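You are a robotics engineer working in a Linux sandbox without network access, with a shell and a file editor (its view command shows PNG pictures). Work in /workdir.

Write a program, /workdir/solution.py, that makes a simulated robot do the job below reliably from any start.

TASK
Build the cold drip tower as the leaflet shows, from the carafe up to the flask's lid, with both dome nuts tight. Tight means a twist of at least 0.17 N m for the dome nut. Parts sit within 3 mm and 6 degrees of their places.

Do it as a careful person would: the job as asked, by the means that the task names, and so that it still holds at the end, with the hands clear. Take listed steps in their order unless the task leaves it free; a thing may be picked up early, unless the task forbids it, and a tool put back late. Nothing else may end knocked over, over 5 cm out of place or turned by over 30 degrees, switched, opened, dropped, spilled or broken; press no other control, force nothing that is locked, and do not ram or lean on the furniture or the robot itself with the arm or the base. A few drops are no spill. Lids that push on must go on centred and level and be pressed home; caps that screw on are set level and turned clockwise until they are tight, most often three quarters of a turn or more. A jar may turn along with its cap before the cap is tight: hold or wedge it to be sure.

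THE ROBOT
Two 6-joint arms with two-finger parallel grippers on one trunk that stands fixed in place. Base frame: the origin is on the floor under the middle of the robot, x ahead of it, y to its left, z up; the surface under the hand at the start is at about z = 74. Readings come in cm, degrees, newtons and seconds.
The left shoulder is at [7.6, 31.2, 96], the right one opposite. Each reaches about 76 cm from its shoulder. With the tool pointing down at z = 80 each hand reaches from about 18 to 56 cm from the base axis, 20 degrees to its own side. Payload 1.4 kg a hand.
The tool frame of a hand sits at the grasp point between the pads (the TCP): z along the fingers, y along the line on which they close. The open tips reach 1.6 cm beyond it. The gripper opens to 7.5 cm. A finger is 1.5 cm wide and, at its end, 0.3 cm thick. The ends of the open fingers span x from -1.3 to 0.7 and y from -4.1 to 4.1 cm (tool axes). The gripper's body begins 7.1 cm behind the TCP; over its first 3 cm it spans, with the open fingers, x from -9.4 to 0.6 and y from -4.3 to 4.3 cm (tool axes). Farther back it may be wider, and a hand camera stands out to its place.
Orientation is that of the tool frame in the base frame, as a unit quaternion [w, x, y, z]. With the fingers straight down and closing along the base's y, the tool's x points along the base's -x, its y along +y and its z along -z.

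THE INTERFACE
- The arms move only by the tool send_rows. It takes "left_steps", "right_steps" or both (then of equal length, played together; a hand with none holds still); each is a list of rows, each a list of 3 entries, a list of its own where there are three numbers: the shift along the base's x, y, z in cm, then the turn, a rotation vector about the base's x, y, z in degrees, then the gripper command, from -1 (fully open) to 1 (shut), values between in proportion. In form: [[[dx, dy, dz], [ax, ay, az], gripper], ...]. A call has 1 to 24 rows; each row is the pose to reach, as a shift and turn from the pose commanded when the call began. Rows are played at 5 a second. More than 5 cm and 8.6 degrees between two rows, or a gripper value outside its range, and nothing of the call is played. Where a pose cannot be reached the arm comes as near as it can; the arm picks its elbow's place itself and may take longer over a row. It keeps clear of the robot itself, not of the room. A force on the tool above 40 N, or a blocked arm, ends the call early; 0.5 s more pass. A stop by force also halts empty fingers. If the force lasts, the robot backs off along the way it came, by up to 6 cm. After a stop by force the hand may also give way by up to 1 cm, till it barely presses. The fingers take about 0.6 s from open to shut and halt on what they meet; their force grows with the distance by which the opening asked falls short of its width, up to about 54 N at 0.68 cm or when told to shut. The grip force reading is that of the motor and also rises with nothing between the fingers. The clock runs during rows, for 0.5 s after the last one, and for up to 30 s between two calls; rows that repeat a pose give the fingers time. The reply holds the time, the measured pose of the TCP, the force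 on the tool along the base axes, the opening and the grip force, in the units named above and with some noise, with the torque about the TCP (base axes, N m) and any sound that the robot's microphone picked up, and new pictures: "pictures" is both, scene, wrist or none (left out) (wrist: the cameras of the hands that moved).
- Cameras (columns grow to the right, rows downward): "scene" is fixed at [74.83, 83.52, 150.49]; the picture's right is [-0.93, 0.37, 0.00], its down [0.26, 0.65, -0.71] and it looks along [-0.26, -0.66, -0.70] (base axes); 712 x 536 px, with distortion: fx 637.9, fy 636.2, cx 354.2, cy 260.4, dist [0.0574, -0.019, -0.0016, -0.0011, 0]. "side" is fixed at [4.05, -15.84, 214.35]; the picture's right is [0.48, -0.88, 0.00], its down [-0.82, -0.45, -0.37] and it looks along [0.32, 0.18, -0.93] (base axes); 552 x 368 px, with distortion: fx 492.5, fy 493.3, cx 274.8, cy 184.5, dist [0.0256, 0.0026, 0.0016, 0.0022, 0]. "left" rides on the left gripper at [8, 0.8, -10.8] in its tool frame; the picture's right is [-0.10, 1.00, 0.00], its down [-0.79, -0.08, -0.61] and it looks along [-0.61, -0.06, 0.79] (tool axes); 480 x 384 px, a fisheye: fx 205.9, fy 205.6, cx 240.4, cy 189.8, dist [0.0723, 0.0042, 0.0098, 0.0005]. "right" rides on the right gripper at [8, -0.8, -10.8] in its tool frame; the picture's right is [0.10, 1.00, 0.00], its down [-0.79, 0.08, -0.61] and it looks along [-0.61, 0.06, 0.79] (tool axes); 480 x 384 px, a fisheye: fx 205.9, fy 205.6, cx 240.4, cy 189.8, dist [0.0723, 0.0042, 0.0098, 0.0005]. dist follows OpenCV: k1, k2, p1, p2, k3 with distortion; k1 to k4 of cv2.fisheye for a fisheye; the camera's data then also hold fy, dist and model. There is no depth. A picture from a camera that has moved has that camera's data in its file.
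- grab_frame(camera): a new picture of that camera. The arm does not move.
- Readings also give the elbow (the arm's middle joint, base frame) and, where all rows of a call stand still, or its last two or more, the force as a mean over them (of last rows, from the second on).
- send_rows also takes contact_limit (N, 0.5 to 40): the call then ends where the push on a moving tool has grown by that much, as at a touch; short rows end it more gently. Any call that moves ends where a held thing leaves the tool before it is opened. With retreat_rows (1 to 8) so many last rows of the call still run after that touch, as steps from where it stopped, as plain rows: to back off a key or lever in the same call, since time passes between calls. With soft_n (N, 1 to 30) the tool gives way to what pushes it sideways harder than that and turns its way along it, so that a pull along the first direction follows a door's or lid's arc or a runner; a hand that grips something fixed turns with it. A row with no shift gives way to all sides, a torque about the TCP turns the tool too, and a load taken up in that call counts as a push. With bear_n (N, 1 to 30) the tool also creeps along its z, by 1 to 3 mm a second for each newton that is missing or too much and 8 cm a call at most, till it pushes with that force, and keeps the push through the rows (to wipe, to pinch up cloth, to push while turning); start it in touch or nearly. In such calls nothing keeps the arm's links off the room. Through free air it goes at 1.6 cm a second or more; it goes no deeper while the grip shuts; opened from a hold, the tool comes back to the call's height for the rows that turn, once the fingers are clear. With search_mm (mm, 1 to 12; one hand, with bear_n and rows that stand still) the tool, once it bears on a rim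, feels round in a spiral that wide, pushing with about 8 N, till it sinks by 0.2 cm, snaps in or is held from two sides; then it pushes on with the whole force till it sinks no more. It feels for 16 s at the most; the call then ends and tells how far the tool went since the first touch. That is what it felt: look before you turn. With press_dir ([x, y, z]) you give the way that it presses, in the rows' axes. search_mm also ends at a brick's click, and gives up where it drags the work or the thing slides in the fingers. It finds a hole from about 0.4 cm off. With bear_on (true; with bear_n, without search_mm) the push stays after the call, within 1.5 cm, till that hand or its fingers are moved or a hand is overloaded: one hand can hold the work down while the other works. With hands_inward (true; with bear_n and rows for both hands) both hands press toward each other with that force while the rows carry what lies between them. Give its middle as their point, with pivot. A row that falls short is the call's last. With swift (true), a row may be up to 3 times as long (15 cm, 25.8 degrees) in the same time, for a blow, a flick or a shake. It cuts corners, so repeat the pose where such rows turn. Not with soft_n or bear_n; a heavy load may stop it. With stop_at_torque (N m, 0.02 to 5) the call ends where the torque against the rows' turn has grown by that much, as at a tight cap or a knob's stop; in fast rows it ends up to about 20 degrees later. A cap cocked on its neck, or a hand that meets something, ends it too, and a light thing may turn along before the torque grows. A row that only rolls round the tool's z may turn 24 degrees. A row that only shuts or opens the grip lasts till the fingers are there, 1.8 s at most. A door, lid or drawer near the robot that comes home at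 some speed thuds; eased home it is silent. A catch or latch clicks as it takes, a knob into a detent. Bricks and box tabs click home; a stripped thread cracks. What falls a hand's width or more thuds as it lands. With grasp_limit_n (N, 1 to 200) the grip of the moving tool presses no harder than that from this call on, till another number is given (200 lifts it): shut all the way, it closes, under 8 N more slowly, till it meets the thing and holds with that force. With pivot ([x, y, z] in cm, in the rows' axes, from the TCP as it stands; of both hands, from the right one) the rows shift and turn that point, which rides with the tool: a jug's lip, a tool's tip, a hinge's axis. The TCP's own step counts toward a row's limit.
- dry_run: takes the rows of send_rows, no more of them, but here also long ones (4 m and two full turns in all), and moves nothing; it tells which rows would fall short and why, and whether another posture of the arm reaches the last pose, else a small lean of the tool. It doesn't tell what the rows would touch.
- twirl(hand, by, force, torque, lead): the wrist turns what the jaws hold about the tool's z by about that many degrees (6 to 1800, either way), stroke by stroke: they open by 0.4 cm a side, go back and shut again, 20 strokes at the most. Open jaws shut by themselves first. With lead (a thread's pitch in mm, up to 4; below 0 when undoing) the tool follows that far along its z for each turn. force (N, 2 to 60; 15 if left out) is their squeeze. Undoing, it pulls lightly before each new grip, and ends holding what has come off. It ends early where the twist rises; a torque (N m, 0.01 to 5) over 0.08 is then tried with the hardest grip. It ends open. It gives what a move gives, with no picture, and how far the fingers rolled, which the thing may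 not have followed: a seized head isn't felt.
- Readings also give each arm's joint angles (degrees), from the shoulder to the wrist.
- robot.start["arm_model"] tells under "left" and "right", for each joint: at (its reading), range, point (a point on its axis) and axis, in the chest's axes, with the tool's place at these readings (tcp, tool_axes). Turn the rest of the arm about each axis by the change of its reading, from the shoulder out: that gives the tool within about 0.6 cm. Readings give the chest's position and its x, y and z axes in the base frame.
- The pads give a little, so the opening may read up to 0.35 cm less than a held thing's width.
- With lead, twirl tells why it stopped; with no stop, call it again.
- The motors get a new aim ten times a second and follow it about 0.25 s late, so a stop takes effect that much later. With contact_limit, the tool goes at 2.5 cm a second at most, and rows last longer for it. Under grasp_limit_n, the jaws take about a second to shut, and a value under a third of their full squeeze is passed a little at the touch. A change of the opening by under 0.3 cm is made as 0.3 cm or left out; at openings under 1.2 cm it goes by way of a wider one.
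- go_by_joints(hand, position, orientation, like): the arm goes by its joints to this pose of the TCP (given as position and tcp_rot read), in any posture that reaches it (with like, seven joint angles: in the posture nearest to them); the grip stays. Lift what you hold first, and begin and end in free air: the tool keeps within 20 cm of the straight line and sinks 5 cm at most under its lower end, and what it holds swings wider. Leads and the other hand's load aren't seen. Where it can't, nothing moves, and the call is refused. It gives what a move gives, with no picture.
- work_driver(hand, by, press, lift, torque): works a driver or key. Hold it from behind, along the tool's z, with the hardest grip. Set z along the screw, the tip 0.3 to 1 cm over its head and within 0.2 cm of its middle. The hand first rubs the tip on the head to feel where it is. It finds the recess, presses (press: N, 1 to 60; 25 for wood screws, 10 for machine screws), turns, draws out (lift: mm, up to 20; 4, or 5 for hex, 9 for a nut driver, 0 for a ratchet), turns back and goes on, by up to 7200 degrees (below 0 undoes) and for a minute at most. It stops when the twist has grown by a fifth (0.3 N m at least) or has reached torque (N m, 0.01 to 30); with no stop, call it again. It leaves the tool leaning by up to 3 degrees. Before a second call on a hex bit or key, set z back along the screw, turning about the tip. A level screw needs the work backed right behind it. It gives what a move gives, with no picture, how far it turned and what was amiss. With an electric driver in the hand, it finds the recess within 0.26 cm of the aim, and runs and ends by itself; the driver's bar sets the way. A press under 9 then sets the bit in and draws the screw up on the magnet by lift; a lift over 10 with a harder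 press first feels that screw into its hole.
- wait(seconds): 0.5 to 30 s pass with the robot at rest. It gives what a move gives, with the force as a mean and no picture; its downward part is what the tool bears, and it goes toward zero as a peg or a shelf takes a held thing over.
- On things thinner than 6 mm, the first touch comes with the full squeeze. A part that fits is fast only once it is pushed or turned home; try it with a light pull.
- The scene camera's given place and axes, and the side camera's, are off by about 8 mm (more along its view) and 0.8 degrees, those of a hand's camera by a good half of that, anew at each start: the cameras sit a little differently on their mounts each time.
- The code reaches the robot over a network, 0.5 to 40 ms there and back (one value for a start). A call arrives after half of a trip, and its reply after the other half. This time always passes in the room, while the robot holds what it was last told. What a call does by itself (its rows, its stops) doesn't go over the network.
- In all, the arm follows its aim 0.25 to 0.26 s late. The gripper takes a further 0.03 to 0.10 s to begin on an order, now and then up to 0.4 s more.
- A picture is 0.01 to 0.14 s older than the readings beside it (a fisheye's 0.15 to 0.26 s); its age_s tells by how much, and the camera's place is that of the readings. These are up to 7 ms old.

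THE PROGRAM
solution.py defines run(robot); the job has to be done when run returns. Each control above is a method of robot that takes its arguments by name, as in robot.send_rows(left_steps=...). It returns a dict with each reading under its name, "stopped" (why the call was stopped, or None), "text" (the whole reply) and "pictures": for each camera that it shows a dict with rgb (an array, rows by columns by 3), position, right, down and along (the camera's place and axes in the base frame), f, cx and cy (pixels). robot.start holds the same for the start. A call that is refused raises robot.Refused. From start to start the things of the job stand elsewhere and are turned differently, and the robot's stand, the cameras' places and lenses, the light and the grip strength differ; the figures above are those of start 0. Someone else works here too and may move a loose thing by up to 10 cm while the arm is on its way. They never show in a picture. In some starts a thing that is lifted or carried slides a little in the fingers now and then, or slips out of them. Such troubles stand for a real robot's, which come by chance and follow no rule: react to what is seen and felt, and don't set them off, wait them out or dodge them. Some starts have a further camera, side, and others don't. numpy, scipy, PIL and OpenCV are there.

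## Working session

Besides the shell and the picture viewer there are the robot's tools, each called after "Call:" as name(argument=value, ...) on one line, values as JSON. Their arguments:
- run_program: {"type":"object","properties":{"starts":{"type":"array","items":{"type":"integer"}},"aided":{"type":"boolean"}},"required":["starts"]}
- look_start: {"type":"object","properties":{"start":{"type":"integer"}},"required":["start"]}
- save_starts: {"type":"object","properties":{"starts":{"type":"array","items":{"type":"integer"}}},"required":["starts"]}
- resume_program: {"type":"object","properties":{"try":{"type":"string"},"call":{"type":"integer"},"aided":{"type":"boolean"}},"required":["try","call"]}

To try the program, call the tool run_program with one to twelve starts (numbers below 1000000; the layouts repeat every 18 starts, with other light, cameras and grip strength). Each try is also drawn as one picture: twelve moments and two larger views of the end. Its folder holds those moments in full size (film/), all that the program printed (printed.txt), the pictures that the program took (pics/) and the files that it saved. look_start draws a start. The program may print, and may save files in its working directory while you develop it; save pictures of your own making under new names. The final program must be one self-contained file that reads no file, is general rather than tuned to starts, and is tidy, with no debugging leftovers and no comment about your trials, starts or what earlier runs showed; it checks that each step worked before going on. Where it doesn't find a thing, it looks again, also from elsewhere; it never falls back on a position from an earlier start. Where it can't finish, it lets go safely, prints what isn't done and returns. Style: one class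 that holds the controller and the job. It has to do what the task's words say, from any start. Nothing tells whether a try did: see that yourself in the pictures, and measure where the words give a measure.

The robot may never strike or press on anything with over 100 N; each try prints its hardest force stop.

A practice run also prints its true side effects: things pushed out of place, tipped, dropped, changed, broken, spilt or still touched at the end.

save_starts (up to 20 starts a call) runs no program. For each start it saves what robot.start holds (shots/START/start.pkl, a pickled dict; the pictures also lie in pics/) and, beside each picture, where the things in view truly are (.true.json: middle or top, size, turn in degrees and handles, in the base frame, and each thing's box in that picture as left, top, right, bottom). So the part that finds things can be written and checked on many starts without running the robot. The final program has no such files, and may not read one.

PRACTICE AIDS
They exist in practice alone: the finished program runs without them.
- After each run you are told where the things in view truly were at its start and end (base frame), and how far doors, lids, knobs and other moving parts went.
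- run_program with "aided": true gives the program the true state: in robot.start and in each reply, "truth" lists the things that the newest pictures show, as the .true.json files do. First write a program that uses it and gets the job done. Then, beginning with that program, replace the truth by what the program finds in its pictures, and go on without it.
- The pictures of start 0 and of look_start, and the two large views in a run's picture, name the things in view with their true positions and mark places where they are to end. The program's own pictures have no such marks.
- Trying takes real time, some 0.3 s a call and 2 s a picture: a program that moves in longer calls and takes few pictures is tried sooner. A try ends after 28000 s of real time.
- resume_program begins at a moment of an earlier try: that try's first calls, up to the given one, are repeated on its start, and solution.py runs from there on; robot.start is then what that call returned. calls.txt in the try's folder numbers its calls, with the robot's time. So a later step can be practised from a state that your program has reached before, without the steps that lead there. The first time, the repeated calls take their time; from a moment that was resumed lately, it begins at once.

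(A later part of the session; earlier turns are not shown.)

```bash
cd /workdir; ls -R runs | head -40; cut -c1-400 runs/002_start0/printed.txt | grep -v '^right\|^chest'; cat runs/002_start0/calls.txt | cut -c1-200
```

```text
runs:
002_start0

runs/002_start0:
calls.txt
film
film.png
pics
printed.txt
solution.py

runs/002_start0/film:
00_0s.png
01_0s.png
02_7s.png
03_7s.png
04_7s.png
05_7s.png
06_7s.png
07_7s.png
08_7s.png
09_7s.png
10_8s.png
11_8s.png

runs/002_start0/pics:
000_left.json
000_left.png
000_right.json
000_right.png
000_scene.json
000_scene.png
000_side.json
000_side.png
004_left.json
004_left.png
005_scene.json
005_scene.png
/workdir/runs/002_start0 3.13.15 (main, Aug  5 2026, 12:25:43) [GCC 15.3.0] 2
['Refused', 'start']
workdir visible True ['.link', 'solution.py', 'printed.txt', 'pics']
dict_keys(['stopped', 'text', 'time', 'left_position', 'left_tcp_rot', 'left_contact_force', 'left_torque', 'left_finger_gap', 'left_gripper_force', 'left_joint angles', 'left_elbow', 'right_position', 'right_tcp_rot', 'right_contact_force', 'right_torque', 'right_finger_gap', 'right_gripper_force', 'right_joint angles', 'right_elbow', 'chest position', 'chest axes', 'truth', 'pictures', 'arm_mode
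[{'name': 'drip tower base', 'centre': [52.6, 10.1, 87.8], 'size': [22.0, 13.0, 27.6], 'yaw': -18.0, 'tilt': 0, 'foot_top_z': [74.0, 101.6]}, {'name': 'small carafe', 'centre': [56.6, 52.0, 78.7], 'size': [5.8, 5.8, 8.6], 'yaw': -83.0, 'tilt': 0, 'foot_top_z': [74.4, 83.0]}, {'name': 'drip collar', 'centre': [48.2, 51.8, 75.5], 'size': [5.0, 5.0, 2.2], 'yaw': 81.0, 'tilt': 0, 'foot_top_z': [74.4, 
wall 0.9891610145568848
time: 1.4
left_position: [32.96, 47.47, 100.14]
left_tcp_rot: [0.001, -0.002, 1.0, 0.008]
left_contact_force: [-3.5, -1.7, -1.6]
left_torque: [0.0, -0.05, -0.02]
left_finger_gap: 7.51
left_gripper_force: 0.0
left_joint angles: [-28.8, 19.1, 0.0, 77.3, 83.1, 90.7, -28.7]
left_elbow: [15.31, 35.11, 120.91]
left joints allow a turn about the tool's z of: [90.0, -150.0]
dict_keys(['stopped', 'text', 'time', 'left_position', 'left_tcp_rot', 'left_contact_force', 'left_torque', 'left_finger_gap', 'left_gripper_force', 'left_joint angles', 'left_elbow', 'right_position', 'right_tcp_rot', 'right_contact_force', 'right_torque', 'right_finger_gap', 'right_gripper_force', 'right_joint angles', 'right_elbow', "left joints allow a turn about the tool's z of", 'chest posit
wall 3.507490873336792
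time: 6.7
left_position: [33.05, 47.46, 100.18]
left_tcp_rot: [0.003, -0.002, 1.0, 0.009]
left_contact_force: [-1.5, -0.7, -1.8]
left_mean force: [-1.81, -0.76, -0.89]
left_torque: [-0.01, -0.03, 0.01]
left_finger_gap: 7.51
left_gripper_force: 0.1
left_joint angles: [-28.7, 19.2, 0.0, 77.1, 83.0, 90.7, -28.5]
left_elbow: [15.39, 35.11, 120.89]
left joints allow a turn about the tool's z of: [90.0, -150.0]
wall 0.8964524269104004
taken
dict_keys(['stopped', 'text', 'taken', 'truth', 'pictures'])
16
wall 0.6272194385528564
taken
wall 0.1314845085144043
{'stopped': None, 'text': 'left hand would fall short: row 1 (row 1: joint 4 at its end (1 is at the shoulder); short by 35.2 cm and 0.0 degrees; no clear posture reaches the last pose from here)', 'left hand would fall short': 'row 1 (row 1: joint 4 at its end (1 is at the shoulder); short by 35.2 cm and 0.0 degrees; no clear posture reaches the last pose from here)', 'truth': [{'name': 'drip tow
wall 0.7925138473510742
time: 7.7
left_position: [33.05, 47.46, 100.18]
left_tcp_rot: [0.003, -0.002, 1.0, 0.009]
left_contact_force: [-1.3, -0.7, -0.1]
left_mean force: [-1.68, -0.66, -1.06]
left_torque: [0.0, -0.04, -0.05]
left_finger_gap: 7.51
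left_gripper_force: 0.0
left_joint angles: [-28.7, 19.2, 0.0, 77.1, 83.0, 90.7, -28.5]
left_elbow: [15.39, 35.11, 120.89]
matmul 0.08536601066589355
1 1.4 s send_rows
2 6.7 s send_rows
3 6.7 s grab_frame
4 6.7 s grab_frame
5 6.7 s dry_run
6 7.7 s wait
```

```bash
cd /workdir; cat > dev/kin.py <<'EOF'
import numpy as np
from scipy.spatial.transform import Rotation as Rot

def unit(v):
    v=np.asarray(v,float); return v/np.linalg.norm(v)
def rotv(v): return Rot.from_rotvec(np.asarray(v,float)).as_matrix()
def logR(R): return Rot.from_matrix(R).as_rotvec()
def Rz(a): return rotv([0,0,np.radians(a)])
def Ry(a): return rotv([0,np.radians(a),0])
def Rx(a): return rotv([np.radians(a),0,0])
def pose(R=None,p=(0,0,0)):
    T=np.eye(4); T[:3,:3]=np.eye(3) if R is None else R; T[:3,3]=p; return T
def inv(T): return pose(T[:3,:3].T,-T[:3,:3].T@T[:3,3])
def app(T,P): return np.asarray(P,float)@T[:3,:3].T+T[:3,3]
def quatR(q): return Rot.from_quat([q[1],q[2],q[3],q[0]]).as_matrix()
DOWN=np.diag([-1.,1,-1])
def toolR(az,tilt,roll=0):
    """fingers lean forward by tilt along azimuth az"""
    return Rz(az)@Ry(-tilt)@DOWN@Rz(roll)
def read_pose(r,h): return pose(quatR(r[h+'_tcp_rot']),r[h+'_position'])
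def cam_pose(p):
    R=np.array([p['right'],p['down'],p['along']],float).T
    u,_,vt=np.linalg.svd(R); return pose(u@vt,p['position'])

A0,L1,L2,BEND,L3,L4,OFF=2.0,26.4,25.23,13.76,7.41,16.65,4.4
SH={'left':np.array([6,30,96.]),'right':np.array([6,-30,96.])}
LIM={'left':np.array([[-173,148],[-88,118],[2,175],[-88,88],[-88,88],[-118,118]],float),
     'right':np.array([[-148,173],[-88,118],[2,175],[-88,88],[-88,88],[-118,118]],float)}
def canon(h,j):
    j=np.asarray(j,float); s=-1 if h=='left' else 1
    return np.array([s*j[0],j[1],j[3],j[4],-s*(j[5]-90),s*j[6]])
def fk(h,q,links=False):
    R1=Rz(q[0]); p2=SH[h]+R1@[A0,0,0]
    p3=p2+R1@Ry(q[1])@[0,0,L1]
    p4=p3+R1@Ry(q[1]+q[2]-BEND)@[0,0,L2]
    R4=R1@Ry(q[1]+q[2]+q[3])
    p5=p4+R4@[0,0,L3]
    R=R4@Rx(-q[4])@Rz(q[5])
    T=pose(R,p5+R@[OFF,0,L4])
    return (T,[p2,p3,p4,p5]) if links else T
def ik(h,T):
    R=T[:3,:3]; p5=T[:3,3]-R@[OFF,0,L4]-SH[h]
    q1=np.degrees(np.arctan2(p5[1],p5[0]))
    M=Rz(-q1)@R; z=M[:,2]
    q5=np.degrees(np.arcsin(np.clip(z[1],-1,1)))
    pitch=np.degrees(np.arctan2(z[0],z[2]))%360
    N=(Ry(pitch)@Rx(-q5)).T@M
    q6=np.degrees(np.arctan2(N[1,0],N[0,0]))
    r=np.hypot(p5[0],p5[1])-A0-L3*np.sin(np.radians(pitch)); u=p5[2]-L3*np.cos(np.radians(pitch))
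    d=np.hypot(r,u); c=(d*d-L1*L1-L2*L2)/(2*L1*L2)
    if abs(c)>1: return None
    e=np.arccos(c)
    q2=np.degrees(np.arctan2(r,u)-np.arctan2(L2*np.sin(e),L1+L2*np.cos(e)))
    q3=np.degrees(e)+BEND
    return np.array([q1,q2,q3,pitch-q2-q3,q5,q6])
def margin(h,T):
    q=ik(h,T)
    if q is None: return -99
    return min((q-LIM[h][:,0]).min(),(LIM[h][:,1]-q).min(),q[2]-BEND-5)
EOF
python3 -c "
import sys; sys.path.insert(0,'dev')
from kin import *
import pickle
np.set_printoptions(precision=2,suppress=True)
for s in range(0,18,3):
    d=pickle.load(open(f'shots/{s}/start.pkl','rb'))
    for h in ['left','right']:
        q=canon(h,d['arm_model'][h]['at']); T=fk(h,q); M=read_pose(d,h)
        print(s,h,q,ik(h,M)-q,T[:3,3]-M[:3,3],np.degrees(logR(T[:3,:3]@M[:3,:3].T)), (inv(M)@cam_pose(d['pictures'][h]))[:3,3])
print(inv(M)@cam_pose(d['pictures'][h]))
for z in (76,80,90,101,113):
    out=[]
    for t in (0,15,30,45,60,75,90):
        ds=[d for d in range(5,90) if margin('left',pose(toolR(0,t),[6+d,30,z]))>2]
        out.append((t,min(ds),max(ds)) if ds else (t,None))
    print(z,out)
"

```

```text
0 left [36.1   4.34 95.24 79.91  0.73 35.93] [ 0.04 -0.06  0.01  0.02  0.01 -0.01] [ 0.03 -0.   -0.02] [-0.03  0.02 -0.06] [  8.05   0.89 -10.77]
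0 right [29.8  13.39 91.33 75.11  0.27 29.67] [ 0.    0.03 -0.08  0.05  0.03 -0.1 ] [-0.01 -0.01 -0.02] [-0.02 -0.01 -0.1 ] [  8.11  -0.73 -10.73]
3 left [ 26.13   5.95 100.3   73.5    0.56  25.93] [ 0.02  0.01 -0.02  0.02 -0.05 -0.01] [-0.    0.   -0.01] [ 0.04  0.02 -0.03] [  7.99   0.9  -10.79]
3 right [15.48 12.31 92.61 74.84  0.28 15.44] [ 0.02 -0.08  0.04 -0.03 -0.01  0.06] [ 0.01 -0.01 -0.02] [-0.01  0.07  0.04] [  8.07  -0.7  -10.76]
6 left [35.18  4.47 97.02 78.07  0.68 34.99] [ 0.   -0.05  0.01  0.02 -0.02 -0.03] [ 0.01  0.02 -0.02] [ 0.01  0.03 -0.04] [  7.9    0.86 -10.8 ]
6 right [29.04 12.49 84.66 82.91  0.19 28.91] [ 0.02 -0.03 -0.08  0.1  -0.03  0.04] [ 0.01  0.   -0.05] [0.02 0.03 0.02] [  7.96  -0.65 -10.74]
9 left [ 37.45   4.11 102.24  73.03   0.52  37.41] [-0.01 -0.05 -0.02  0.02 -0.02  0.03] [-0.01  0.01 -0.03] [-0.01  0.05  0.04] [  7.98   0.85 -10.78]
9 right [41.91 12.51 87.66 79.61 -0.13 41.79] [-0.02 -0.04  0.04 -0.03  0.06 -0.02] [ 0.01 -0.   -0.01] [-0.06 -0.02  0.01] [  8.04  -0.69 -10.76]
12 left [ 27.87   4.87 101.62  73.2    0.73  27.77] [-0.01  0.05 -0.12  0.1   0.03 -0.03] [-0.01 -0.01 -0.03] [-0.01 -0.05 -0.01] [  7.93   0.8  -10.73]
12 right [29.09 12.21 87.52 80.24  0.27 28.81] [ 0.01 -0.03 -0.04  0.09 -0.01 -0.05] [ 0.02  0.02 -0.04] [ 0.02 -0.01 -0.06] [  7.92  -0.67 -10.73]
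15 left [-17.21  14.71  89.66  75.54   0.21 -17.12] [ 0.01 -0.01  0.    0.05  0.04  0.03] [ 0.02 -0.03 -0.01] [-0.06 -0.03  0.02] [  8.04   0.83 -10.79]
15 right [32.23 17.51 86.07 76.34 -0.07 31.97] [-0.01  0.03 -0.11  0.07  0.01 -0.09] [-0.02 -0.   -0.03] [-0.02  0.01 -0.08] [  8.08  -0.77 -10.75]
[[  0.1   -0.79  -0.61   8.08]
 [  1.     0.08   0.06  -0.77]
 [ -0.    -0.61   0.79 -10.75]
 [  0.     0.     0.     1.  ]]
76 [(0, 7, 48), (15, 13, 55), (30, 20, 61), (45, 26, 67), (60, 32, 72), (75, 47, 74), (90, 59, 75)]
80 [(0, 5, 48), (15, 9, 54), (30, 17, 61), (45, 25, 67), (60, 31, 72), (75, 43, 75), (90, 58, 76)]
90 [(0, 5, 44), (15, 5, 52), (30, 5, 58), (45, 12, 65), (60, 19, 71), (75, 33, 75), (90, 48, 77)]
101 [(0, 14, 31), (15, 9, 45), (30, 7, 53), (45, 9, 60), (60, 13, 67), (75, 19, 73), (90, 24, 76)]
113 [(0, None), (15, None), (30, 19, 40), (45, 10, 51), (60, 13, 60), (75, 15, 67), (90, 17, 72)]
```

```bash
cd /workdir; cat > dev/lab.py <<'EOF'
import sys, pickle, time
import numpy as np
from kin import *
np.set_printoptions(precision=2,suppress=True,linewidth=170)
class Lab:
    def __init__(s,robot):
        s.robot=robot; s.r=robot.start; s.n=0
        s.cmd={h:read_pose(s.r,h) for h in ('left','right')}
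        s.grip={h:(-1 if s.r[h+'_finger_gap']>7.2 else 1) for h in s.cmd}
        s.truth=s.r.get('truth'); s.log=[]
    def T(s,h): return read_pose(s.r,h)
    def rows(s,h,poses,**kw):
        for i in range(0,len(poses),24):
            C=s.cmd[h]; ch=poses[i:i+24]
            rows=[[(T[:3,3]-C[:3,3]).tolist(),np.degrees(logR(T[:3,:3]@C[:3,:3].T)).tolist(),float(s.grip[h])] for T in ch]
            s.r=s.robot.send_rows(**{h+'_steps':rows},**kw)
            s.cmd[h]=ch[-1]
            if s.r['stopped']:
                print('STOP',s.r['stopped']); s.cmd[h]=s.T(h); break
        return s.r
    def line(s,A,B,v=3.,w=6.):
        rv=logR(B[:3,:3]@A[:3,:3].T); d=B[:3,3]-A[:3,3]
        n=max(1,int(np.ceil(max(np.linalg.norm(d)/v,np.degrees(np.linalg.norm(rv))/w))))
        return [pose(rotv(rv*k/n)@A[:3,:3],A[:3,3]+d*k/n) for k in range(1,n+1)]
    def go(s,h,*Ts,v=3.,w=6.,hold=0,**kw):
        P=[];A=s.cmd[h]
        for B in Ts: P+=s.line(A,B,v,w); A=B
        m=min(margin(h,T) for T in P)
        if m<0: print('MARGIN',m)
        return s.rows(h,P+[P[-1]]*hold,**kw)
    def err(s,h,T):
        M=s.T(h); return T[:3,3]-M[:3,3],np.degrees(logR(T[:3,:3]@M[:3,:3].T))
    def settle(s,h,T,n=2):
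        for i in range(n):
            d,a=s.err(h,T); C=s.cmd[h]
            s.go(h,pose(rotv(np.radians(a))@C[:3,:3],C[:3,3]+d))
    def hand(s,h,g,**kw):
        s.grip[h]=g; return s.rows(h,[s.cmd[h]],**kw)
    def shot(s,cam,tag=''):
        f=s.robot.grab_frame(camera=cam); s.truth=f.get('truth')
        rec=dict(cam=cam,tag=tag,pic=f['pictures'][cam],truth=f.get('truth'),read={k:v for k,v in s.r.items() if k not in('pictures','text','truth')},cmd={h:T.copy() for h,T in s.cmd.items()})
        pickle.dump(rec,open(f'f{s.n:03d}.pkl','wb')); s.n+=1
        return rec
    def thing(s,name,k=0,truth=None):
        return [t for t in (truth or s.truth) if t['name']==name][k]
    def F(s,h): return np.array(s.r[h+'_contact_force']),np.array(s.r[h+'_torque'])
def az(h,p): return np.degrees(np.arctan2(p[1]-SH[h][1],p[0]-SH[h][0]))
def at(h,p,tilt,daz=0,roll=0): return pose(toolR(az(h,p)+daz,tilt,roll),p)
EOF
cat > solution.py <<'EOF'
import sys; sys.path.insert(0,'/workdir/dev')
from lab import *
def run(robot):
    L=Lab(robot); T0=robot.start['truth']
    def view(h,p,tilt,daz=0,roll=0,extra=()):
        T=at(h,p,tilt,daz,roll); L.go(h,T,hold=1)
        print(h,p,tilt,daz,roll,'err',*L.err(h,T),'F',*L.F(h))
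        L.shot(h)
        for c in extra: L.shot(c)
    view('left',[40,45,92],0)
    view('left',[44,42,88],0)
    view('left',[36,42,82],0)
    view('left',[46,42,88],20)
    view('left',[50,42,90],35)
    view('left',[52,40,92],45,extra=['scene'])
    view('left',[52,40,100],70,extra=['scene'])
    view('left',[45,35,105],30,roll=60)
    view('left',[45,35,105],30,roll=-60)
    view('left',[40,25,105],30,daz=-25)
    view('left',[40,20,92],30,daz=-20)
    view('left',[44,20,98],50,daz=-25)
    view('left',[30,35,100],20)
    view('right',[35,-19,95],0)
    view('right',[38,-19,86],0)
    view('right',[48,-19,92],20)
    view('right',[52,-19,86],30)
    view('right',[40,-19,95],30,daz=30)
    view('right',[38,-2,108],45)
    view('right',[30,-12,105],60,daz=45)
    # the hands look at each other
    L.go('left',pose(toolR(0,0),[28,10,98]),hold=1); L.shot('right'); L.shot('scene')
    L.go('left',pose(toolR(0,45),[36,10,108]),hold=1); L.shot('right'); L.shot('scene')
    L.hand('left',1); L.shot('left'); L.shot('right')
    L.hand('left',0); L.shot('left'); print(L.r['left_finger_gap'])
EOF
```

```text
(no output)
```

Call:
run_program(starts=[0], aided=true)

```text
start 0: the program ran to its end; ended at 49 s after 53 calls; force stops 0; side effects: none; picture: runs/003_start0/film.png
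truly, at the start (base frame, cm): drip tower base middle [52.6, 10.1, 87.8], turned -18.0 degrees; small carafe middle [56.6, 52.0, 78.7], turned -83.0 degrees; drip collar middle [48.2, 51.8, 75.5], turned 81.0 degrees; tower shelf middle [60.3, -12.4, 76.1], turned 69.0 degrees; tower shelf middle [49.7, -18.9, 76.2], turned -89.0 degrees; spacer tube middle [42.2, -9.0, 79.6], turned -89.0 degrees; spacer tube middle [42.7, -29.0, 79.6], turned -89.0 degrees; grounds beaker middle [57.6, 43.6, 78.0], turned -83.0 degrees; stem filter middle [48.2, 42.4, 76.7], turned -83.0 degrees; spreader dish middle [49.2, 34.0, 75.2], turned -83.0 degrees; drip valve middle [41.0, -19.1, 76.4], turned -89.0 degrees; flask seal middle [38.2, 45.8, 75.5], turned -83.0 degrees; water flask middle [58.6, 35.1, 79.1], turned -83.0 degrees; flask lid middle [39.3, 36.8, 75.9], turned -83.0 degrees; dome nut middle [36.6, -11.7, 75.6], turned 91.0 degrees; dome nut middle [37.0, -26.7, 75.6], turned 91.0 degrees
truly, at the end (base frame, cm): drip tower base middle [52.6, 10.1, 87.8], turned -18.0 degrees; small carafe middle [56.6, 52.0, 78.7], turned -83.0 degrees; drip collar middle [48.2, 51.8, 75.5], turned 81.0 degrees; tower shelf middle [60.3, -12.4, 76.1], turned 69.0 degrees; tower shelf middle [49.7, -18.9, 76.2], turned -89.0 degrees; spacer tube middle [42.2, -9.0, 79.6], turned -89.0 degrees; spacer tube middle [42.7, -29.0, 79.6], turned -89.0 degrees; grounds beaker middle [57.6, 43.6, 78.0], turned -83.0 degrees; stem filter middle [48.2, 42.4, 76.7], turned -83.0 degrees; spreader dish middle [49.2, 34.0, 75.2], turned -83.0 degrees; drip valve middle [41.0, -19.1, 76.4], turned -89.0 degrees; flask seal middle [38.2, 45.8, 75.5], turned -83.0 degrees; water flask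 middle [58.6, 35.1, 79.1], turned -83.0 degrees; flask lid middle [39.3, 36.8, 75.9], turned -83.0 degrees; dome nut middle [36.6, -11.7, 75.6], turned 91.0 degrees; dome nut middle [37.0, -26.7, 75.6], turned 91.0 degrees
left [40, 45, 92] 0 0 0 err [ 0.33  0.19 -0.05] [-0.11 -0.02 -0.1 ] F [-1.3 -0.4  0.3] [0.   0.05 0.  ]
left [44, 42, 88] 0 0 0 err [ 0.39 -0.03 -0.1 ] [ 0.03 -0.23 -0.08] F [-1.6 -1.1  0. ] [-0.03  0.02  0.02]
left [36, 42, 82] 0 0 0 err [-0.06  0.12  0.18] [ 0.2  -0.43  0.24] F [ 2.   1.  -0.3] [ 0.    0.05 -0.01]
left [46, 42, 88] 20 0 0 err [ 0.43 -0.2   0.27] [ 0.21 -0.87 -0.34] F [ 1.9  2.1 -1.3] [-0.04  0.04 -0.04]
left [50, 42, 90] 35 0 0 err [ 0.08 -0.11  0.16] [ 0.29 -0.47  0.03] F [1.9 1.7 1. ] [0.03 0.07 0.01]
left [52, 40, 92] 45 0 0 err [ 0.05 -0.08  0.07] [ 0.06 -0.43  0.22] F [1.  0.6 0.2] [-0.02  0.01  0.01]
left [52, 40, 100] 70 0 0 err [-0.09  0.1   0.14] [-0.02 -0.48  0.16] F [ 1.3  0.1 -1.5] [-0.01 -0.02 -0.04]
left [45, 35, 105] 30 0 60 err [ 0.   -0.15 -0.01] [ 0.29  0.37 -0.22] F [-1.5  0.1 -0.8] [-0.01 -0.01  0.01]
left [45, 35, 105] 30 0 -60 err [-0.08  0.2   0.11] [-0.37 -0.31  0.57] F [ 1.2  0.1 -0.8] [ 0.02 -0.04 -0.04]
left [40, 25, 105] 30 -25 0 err [-0.02 -0.1   0.18] [-0.11 -0.1  -0.3 ] F [-0.3 -0.3 -1.3] [ 0.04 -0.02  0.01]
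left [40, 20, 92] 30 -20 0 err [-0.03  0.15 -0.32] [ 0.17 -0.02  0.33] F [1.  0.8 1.2] [-0.02  0.03 -0.04]
left [44, 20, 98] 50 -25 0 err [-0.03 -0.04  0.16] [-0.25 -0.65 -0.14] F [ 1.2 -0.2  0.2] [0.   0.02 0.05]
left [30, 35, 100] 20 0 0 err [-0.09  0.09  0.1 ] [ 0.25 -0.07  0.5 ] F [-1.2  0.4 -1.5] [ 0.   -0.08 -0.02]
right [35, -19, 95] 0 0 0 err [ 0.07 -0.06 -0.02] [ 0.17 -0.32  0.04] F [-4.1 -1.2 -1. ] [ 0.03 -0.02  0.  ]
right [38, -19, 86] 0 0 0 err [ 0.22  0.   -0.37] [-0.04  0.23 -0.14] F [3.7 2.7 0.3] [ 0.01  0.03 -0.05]
right [48, -19, 92] 20 0 0 err [ 0.51 -0.35 -0.06] [-0.01 -0.49 -0.16] F [-1.3 -0.5 -0.6] [-0.01  0.02  0.02]
right [52, -19, 86] 30 0 0 err [ 0.15 -0.45 -0.39] [-0.08  0.22 -0.12] F [-3.7  0.   0.6] [-0.01  0.07 -0.02]
right [40, -19, 95] 30 30 0 err [-0.04  0.01  0.22] [ 0.18 -0.42  0.53] F [0.6 0.9 0. ] [-0.01 -0.04 -0.05]
right [38, -2, 108] 45 0 0 err [ 0.06 -0.04  0.06] [-0.23  0.38  0.1 ] F [-1.2 -1.5 -0.7] [-0.01 -0.04  0.06]
right [30, -12, 105] 60 45 0 err [-0.06 -0.15 -0.07] [ 0.15  0.05 -0.14] F [ 0.4  0.7 -1. ] [0.   0.01 0.02]
3.81
```

```bash
cd /workdir; cat > dev/sheet.py <<'EOF'
import sys,pickle,cv2,numpy as np
def load(run,i): return pickle.load(open(f'/workdir/runs/{run}/f{i:03d}.pkl','rb'))
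def sheet(ims,cols,out,labels=None,size=None):
    if size is None: size=(ims[0].shape[1],ims[0].shape[0])
    T=[]
    for k,im in enumerate(ims):
        im=cv2.resize(im,size,interpolation=cv2.INTER_CUBIC if im.shape[1]<size[0] else cv2.INTER_AREA).copy()
        if labels: cv2.putText(im,str(labels[k]),(5,20),0,0.6,(255,255,0),2)
        T.append(im)
    while len(T)%cols: T.append(np.zeros_like(T[0]))
    cv2.imwrite(out,np.vstack([np.hstack(T[i:i+cols]) for i in range(0,len(T),cols)])[:,:,::-1])
def bright(im,g=1.5): return np.clip(im.astype(float)*g,0,255).astype(np.uint8)
if __name__=='__main__':
    run=sys.argv[1]; idx=eval(sys.argv[2]); cols=int(sys.argv[3]); sc=float(sys.argv[4]) if len(sys.argv)>4 else 1
    ims=[load(run,i)['pic']['rgb'] for i in idx]
    sheet([bright(i,1.3) for i in ims],cols,'/workdir/v/s.png',list(idx),(int(480*sc),int(384*sc)))
EOF
python3 dev/sheet.py 003_start0 "[0,1,2,3,4,5,7,9,10,11,12,13,15,16,17,18]" 4
```

```text
(no output)
```

View /workdir/v/s.png

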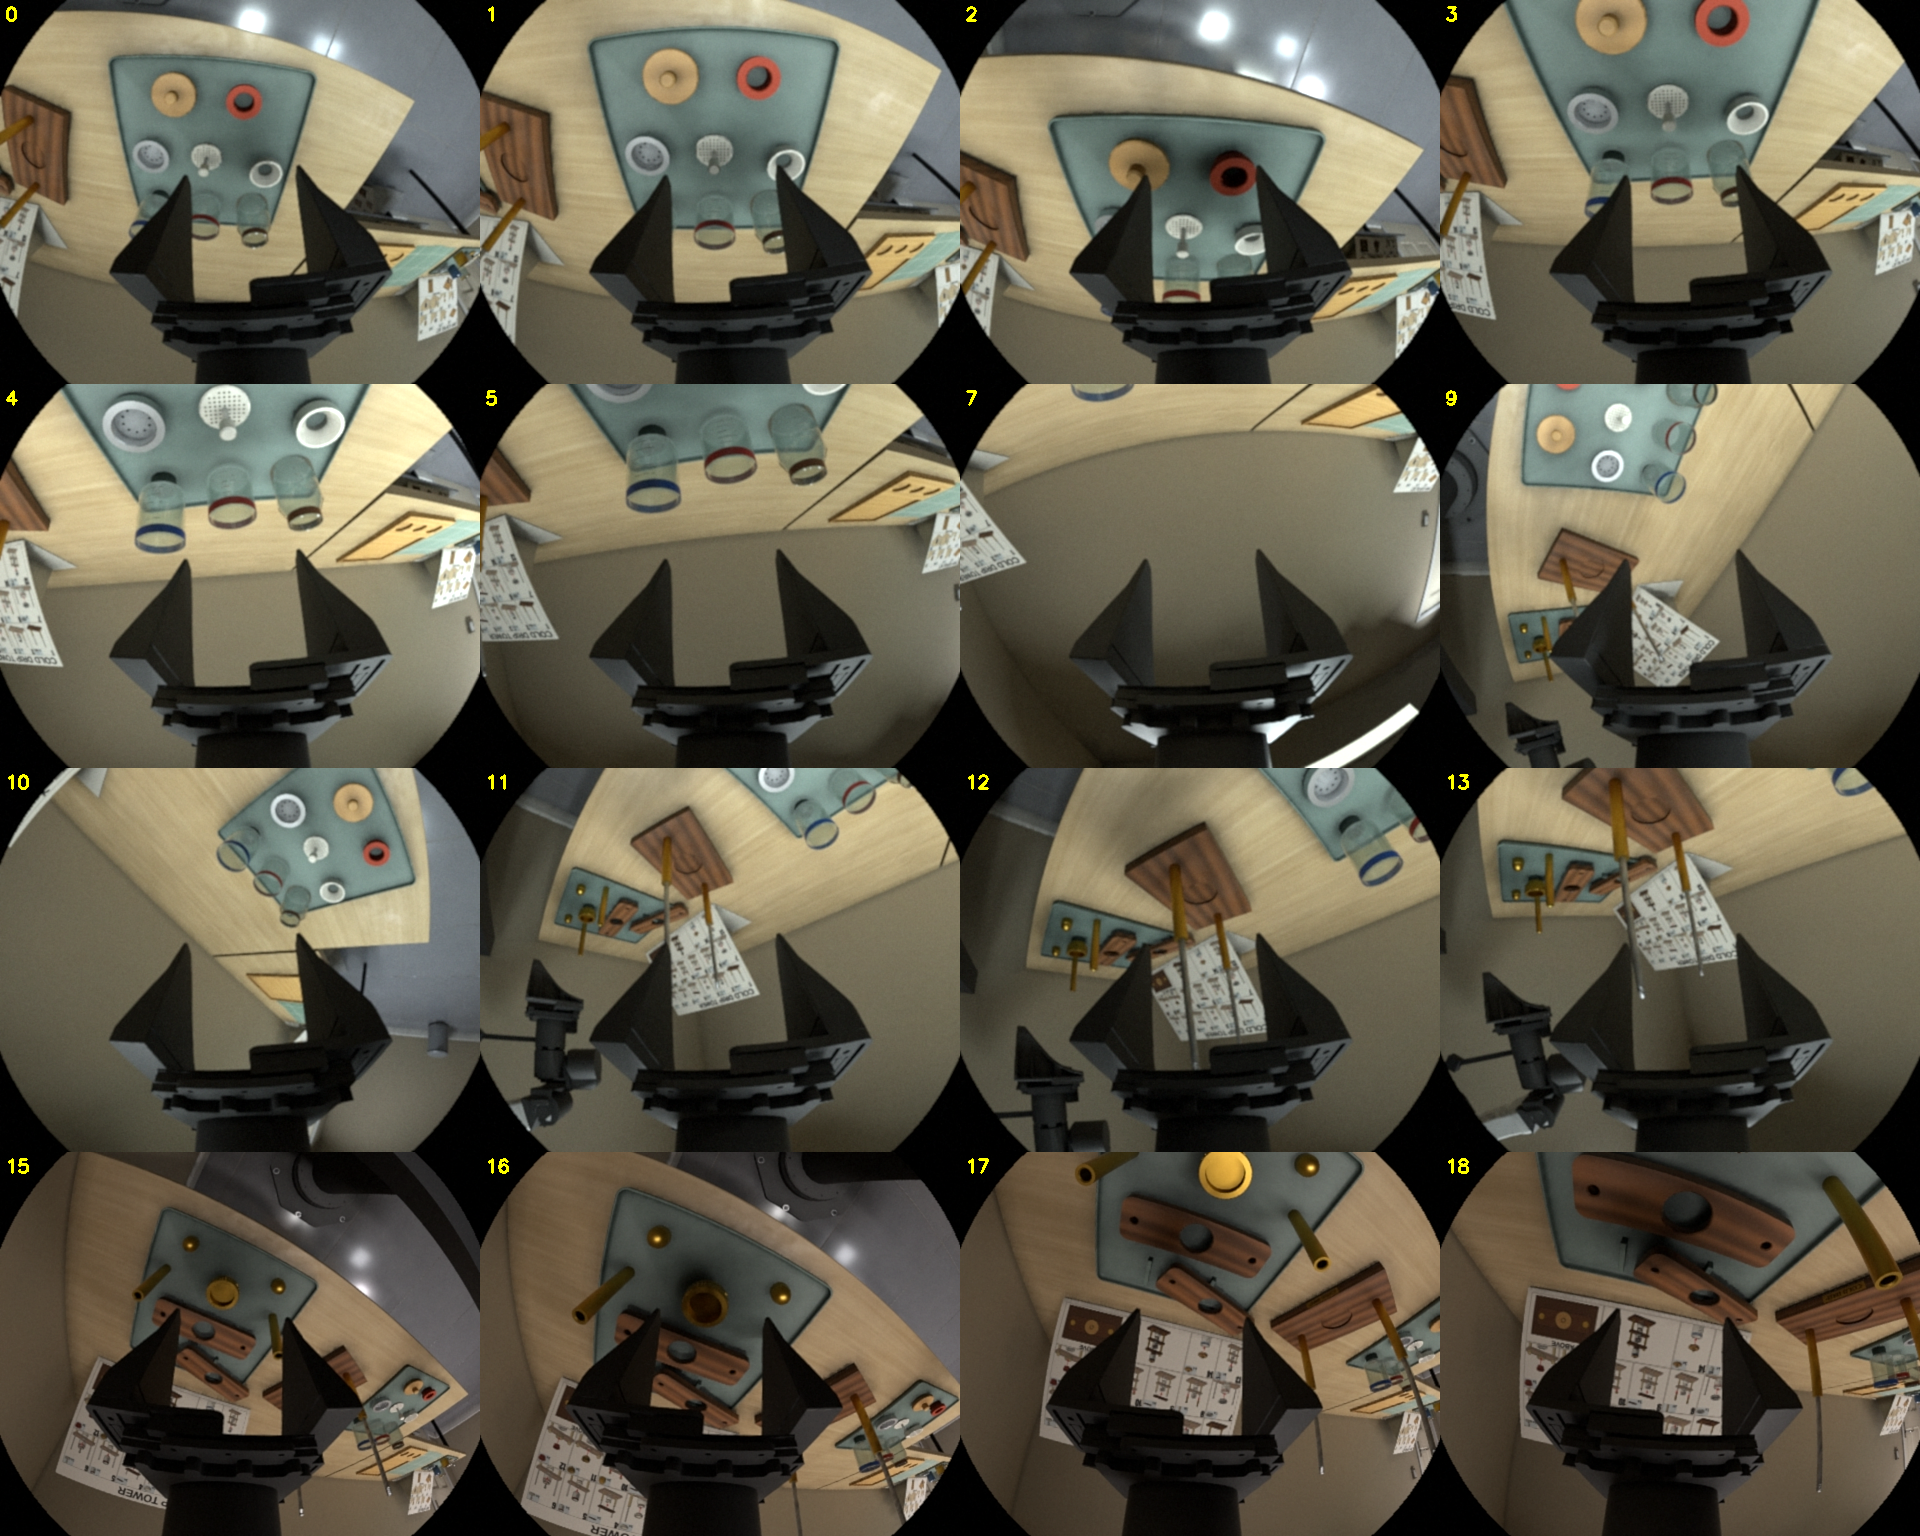

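```bash
cd /workdir; python3 -c "
import sys; sys.path.insert(0,'dev')
from sheet import *
R='003_start0'
ims=[bright(load(R,i)['pic']['rgb'],g) for i,g in [(22,2.5),(24,2.5),(6,2),(26,1.5)]]
ims[0]=ims[0][::-1,::-1]; ims[1]=ims[1][::-1,::-1]
sheet(ims,2,'v/s.png',None,(800,640))
"
```

```text
(no output)
```

View /workdir/v/s.png

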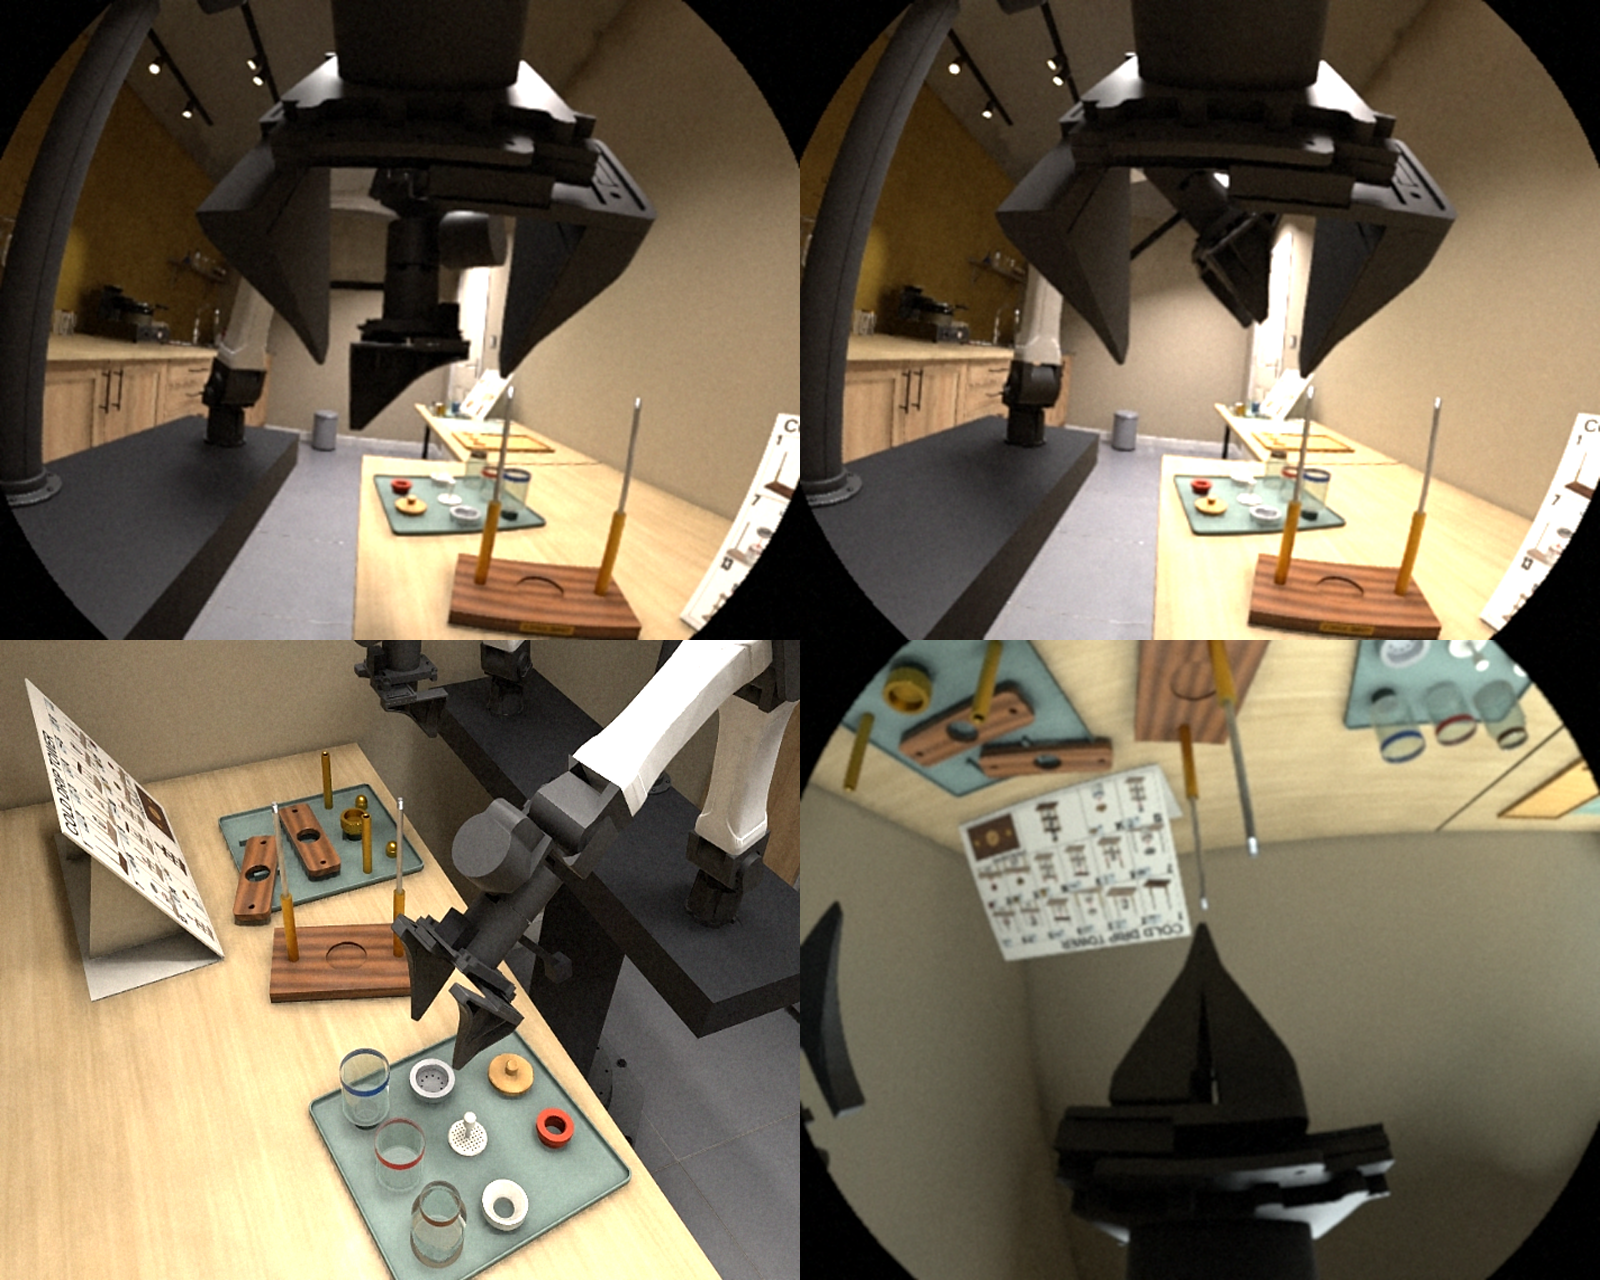

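```bash
cd /workdir; cat > dev/cam.py <<'EOF'
import numpy as np, cv2
from kin import *
class Cam:
    def __init__(s,pic,T=None):
        s.rgb=pic['rgb']; s.T=cam_pose(pic) if T is None else T
        s.f=np.array([pic['f'],pic.get('fy',pic['f'])]); s.c=np.array([pic['cx'],pic['cy']])
        s.k=np.array(pic.get('dist',np.zeros(5)),float); s.fish=pic.get('model')=='fisheye'
    def pc(s,Q):
        if s.fish:
            r=np.hypot(Q[...,0],Q[...,1])+1e-12; t=np.arctan2(r,Q[...,2]); t2=t*t; k=s.k
            d=t*(1+t2*(k[0]+t2*(k[1]+t2*(k[2]+t2*k[3]))))
            return Q[...,:2]*(d/r)[...,None]*s.f+s.c
        z=np.maximum(Q[...,2],1e-6); x=Q[...,0]/z; y=Q[...,1]/z; r2=x*x+y*y; k=s.k
        g=1+r2*(k[0]+r2*(k[1]+r2*k[4]))
        return np.stack([x*g+2*k[2]*x*y+k[3]*(r2+2*x*x),y*g+k[2]*(r2+2*y*y)+2*k[3]*x*y],-1)*s.f+s.c
    def px(s,P,T=None):
        T=s.T if T is None else T
        return s.pc((np.asarray(P,float)-T[:3,3])@T[:3,:3])
    def ray(s,uv):
        m=(np.asarray(uv,float)-s.c)/s.f
        if s.fish:
            d=np.linalg.norm(m,axis=-1)+1e-12; t=d.copy(); k=s.k
            for i in range(20):
                t2=t*t; t=d/(1+t2*(k[0]+t2*(k[1]+t2*(k[2]+t2*k[3]))))*0.5+t*0.5
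            Q=np.concatenate([m*(np.sin(t)/d)[...,None],np.cos(t)[...,None]],-1)
        else:
            x=cv2.undistortPoints(m.reshape(-1,1,2),np.eye(3),s.k).reshape(m.shape)
            Q=np.concatenate([x,np.ones(x.shape[:-1]+(1,))],-1); Q/=np.linalg.norm(Q,axis=-1,keepdims=True)
        return Q@s.T[:3,:3].T
    def sample(s,P,img=None):
        uv=s.px(P).astype(np.float32)
        return cv2.remap(s.rgb if img is None else img,uv[...,0],uv[...,1],cv2.INTER_CUBIC)
    def patch(s,centre,half,n,up=(0,0,1)):
        """upright pinhole view of a point; returns image and a function world->patch px"""
        c=np.asarray(centre,float); d=c-s.T[:3,3]; D=np.linalg.norm(d); d/=D
        r=unit(np.cross(d,up)); dn=np.cross(d,r)
        g=(np.arange(n)-(n-1)/2)*2*half/n
        P=c+g[None,:,None]*r+g[:,None,None]*dn
        def to(W):
            Q=np.asarray(W,float)-s.T[:3,3]
            return np.stack([Q@r,Q@dn],-1)/(Q@d)[...,None]*D*n/(2*half)+(n-1)/2
        return s.sample(P),to
def circle(c,r,n=60):
    a=np.linspace(0,2*np.pi,n,endpoint=False); return np.asarray(c,float)+np.stack([r*np.cos(a),r*np.sin(a),0*a],-1)
def poly(im,uv,col,closed=True,sc=1):
    cv2.polylines(im,[np.round(((uv+.5)*sc-.5)*16).astype(np.int32)],closed,col,1,cv2.LINE_AA,4)
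def seg(a,b,n=20): return np.linspace(a,b,n)
def draw_truth(cam,truth,sc=2,g=1.3):
    im=cv2.resize(np.clip(cam.rgb*g,0,255).astype(np.uint8),None,fx=sc,fy=sc,interpolation=cv2.INTER_CUBIC)
    for t in truth:
        c=np.array(t['centre']); sx,sy,sz=t['size']; T=pose(Rz(t['yaw']),c)
        if t['name'] in('drip tower base','tower shelf'):
            z=-sz/2 if 'base' in t['name'] else sz/2
            K=np.array([[1,1],[1,-1],[-1,-1],[-1,1]])*[sx/2,sy/2]
            poly(im,cam.px(app(T,np.vstack([seg([*K[i],z],[*K[(i+1)%4],z]) for i in range(4)]))),(0,255,0),sc=sc)
            if 'base' in t['name']:
                for x in(-7.5,7.5): poly(im,cam.px(app(T,seg([x,0,-sz/2],[x,0,sz/2]))),(0,255,0),False,sc=sc)
        else: poly(im,cam.px(circle(c+[0,0,sz/2],sx/2)),(0,255,0),sc=sc)
    return im
EOF
python3 -c "
import sys; sys.path.insert(0,'dev')
from sheet import *; from cam import *
R='003_start0'
ims=[]
for i in [1,4,9,12,16,17]:
    f=load(R,i); ims.append(draw_truth(Cam(f['pic']),f['truth'],g=1.2 if i<15 else 2))
sheet(ims,3,'v/s.png',None,(640,512))
"
```

```text
(no output)
```

View /workdir/v/s.png

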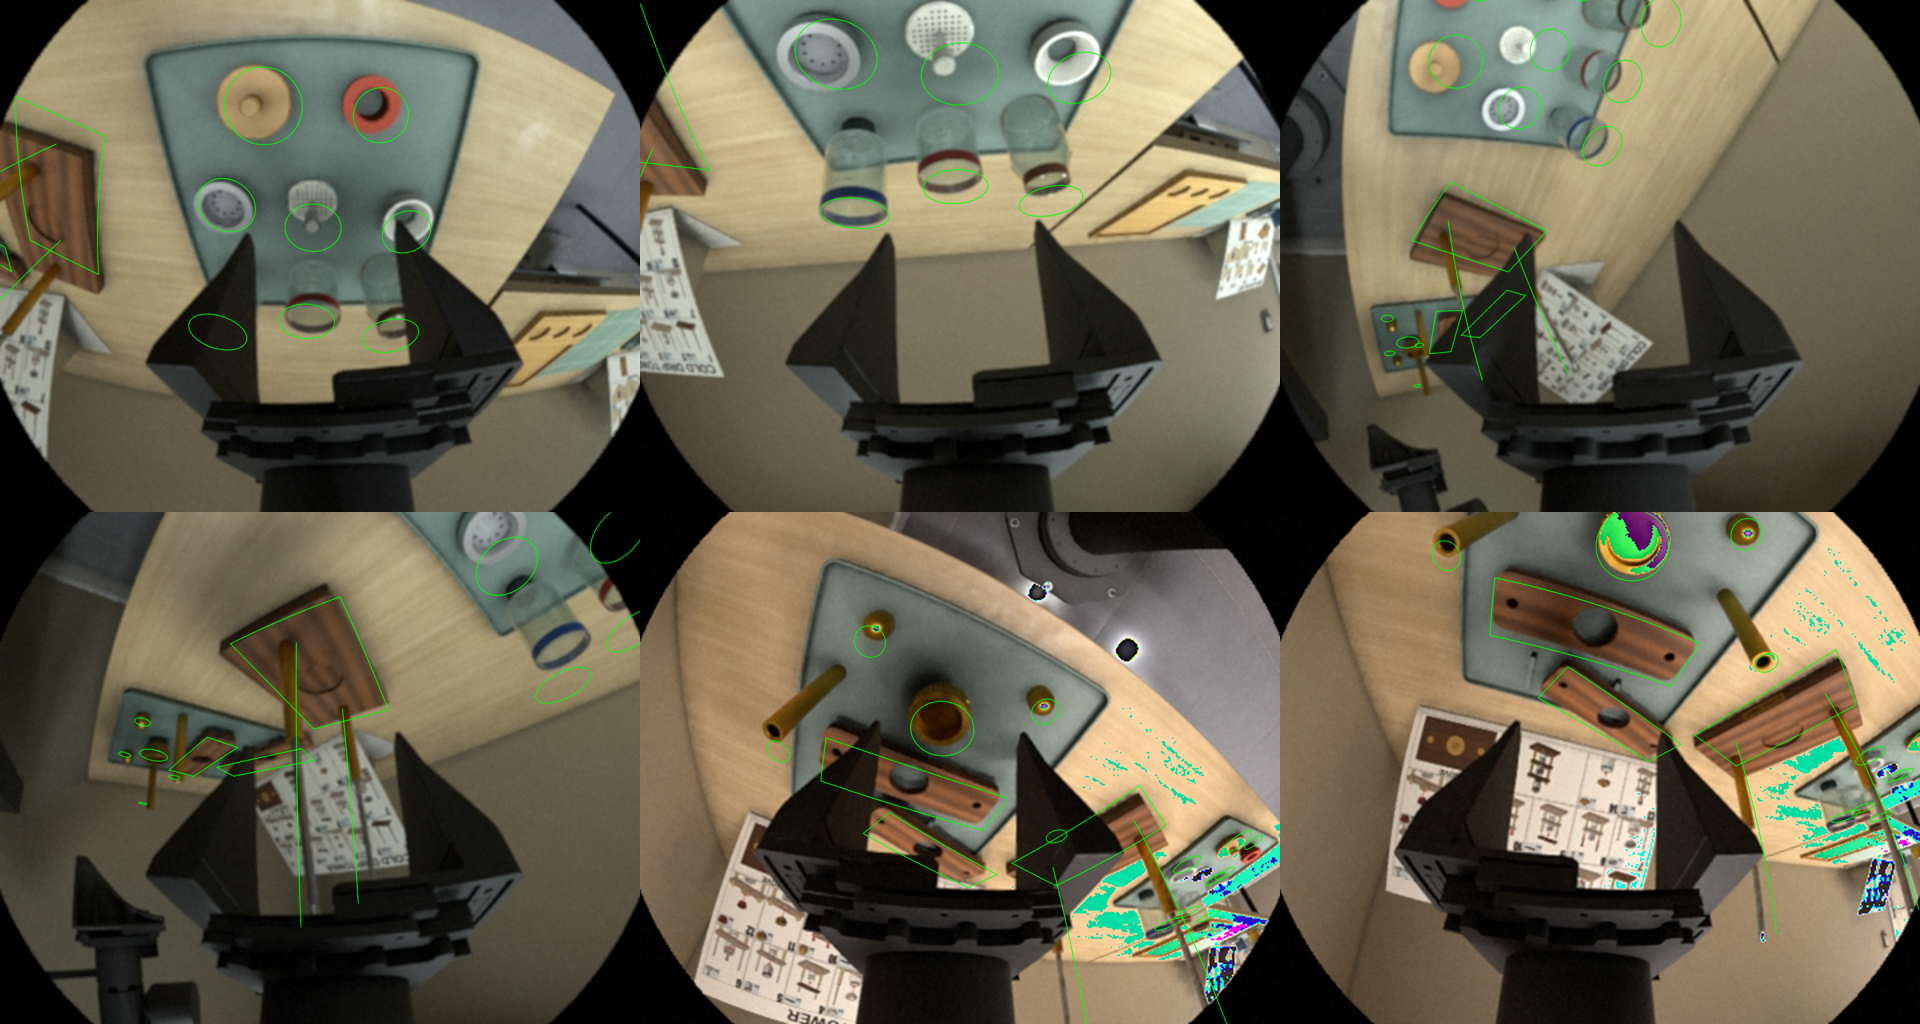

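```bash
cd /workdir; sed -i 's/np.clip(cam.rgb\*g,0,255)/np.clip(cam.rgb*float(g),0,255)/' dev/cam.py; cat > solution.py <<'EOF'
import sys; sys.path.insert(0,'/workdir/dev')
from lab import *
def run(robot):
    L=Lab(robot); h='left'
    b=L.thing('drip tower base'); B=pose(Rz(b['yaw']),b['centre'][:2]+[74])
    rod=app(B,[-7.7,0,7.5])
    G=at(h,rod,45)
    P=G.copy(); P[:3,3]-=8*np.array([*unit(G[:2,2]),0]); P[2,3]+=3
    P2=P.copy(); P2[2,3]=100
    L.go(h,P2,P,hold=2); L.shot(h)
    L.go(h,G,v=1.5,hold=1); L.settle(h,G,1); L.shot(h)
    def rep(tag):
        r=L.robot.wait(seconds=0.5); L.r=r
        L.shot('scene'); t=L.thing('drip tower base')
        print(tag,L.T(h)[:3,3],'cmd',L.cmd[h][:3,3],r[h+'_mean force'],r[h+'_torque'],r[h+'_finger_gap'],t['centre'],t['yaw'],t['tilt'],t['foot_top_z'])
    rep('open')
    L.hand(h,1); rep('shut')
    for i in range(4):
        C=L.cmd[h].copy(); C[0,3]-=0.5; L.go(h,C); rep('pull')
    for i in range(4):
        C=L.cmd[h].copy(); C[2,3]+=0.7; L.go(h,C); rep('lift')
    C=L.cmd[h].copy(); C[2,3]-=2.8; L.go(h,C,v=.7); rep('down')
    C=L.cmd[h].copy(); C[0,3]-=3; C[1,3]-=5; C[:3,:3]=Rz(-35)@C[:3,:3]; L.go(h,C,v=.7,w=4); rep('drag')
    L.hand(h,-1); rep('open')
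    C=L.cmd[h].copy(); C[:3,3]-=8*C[:3,2]; L.go(h,C); rep('away')
EOF
```

```text
(no output)
```

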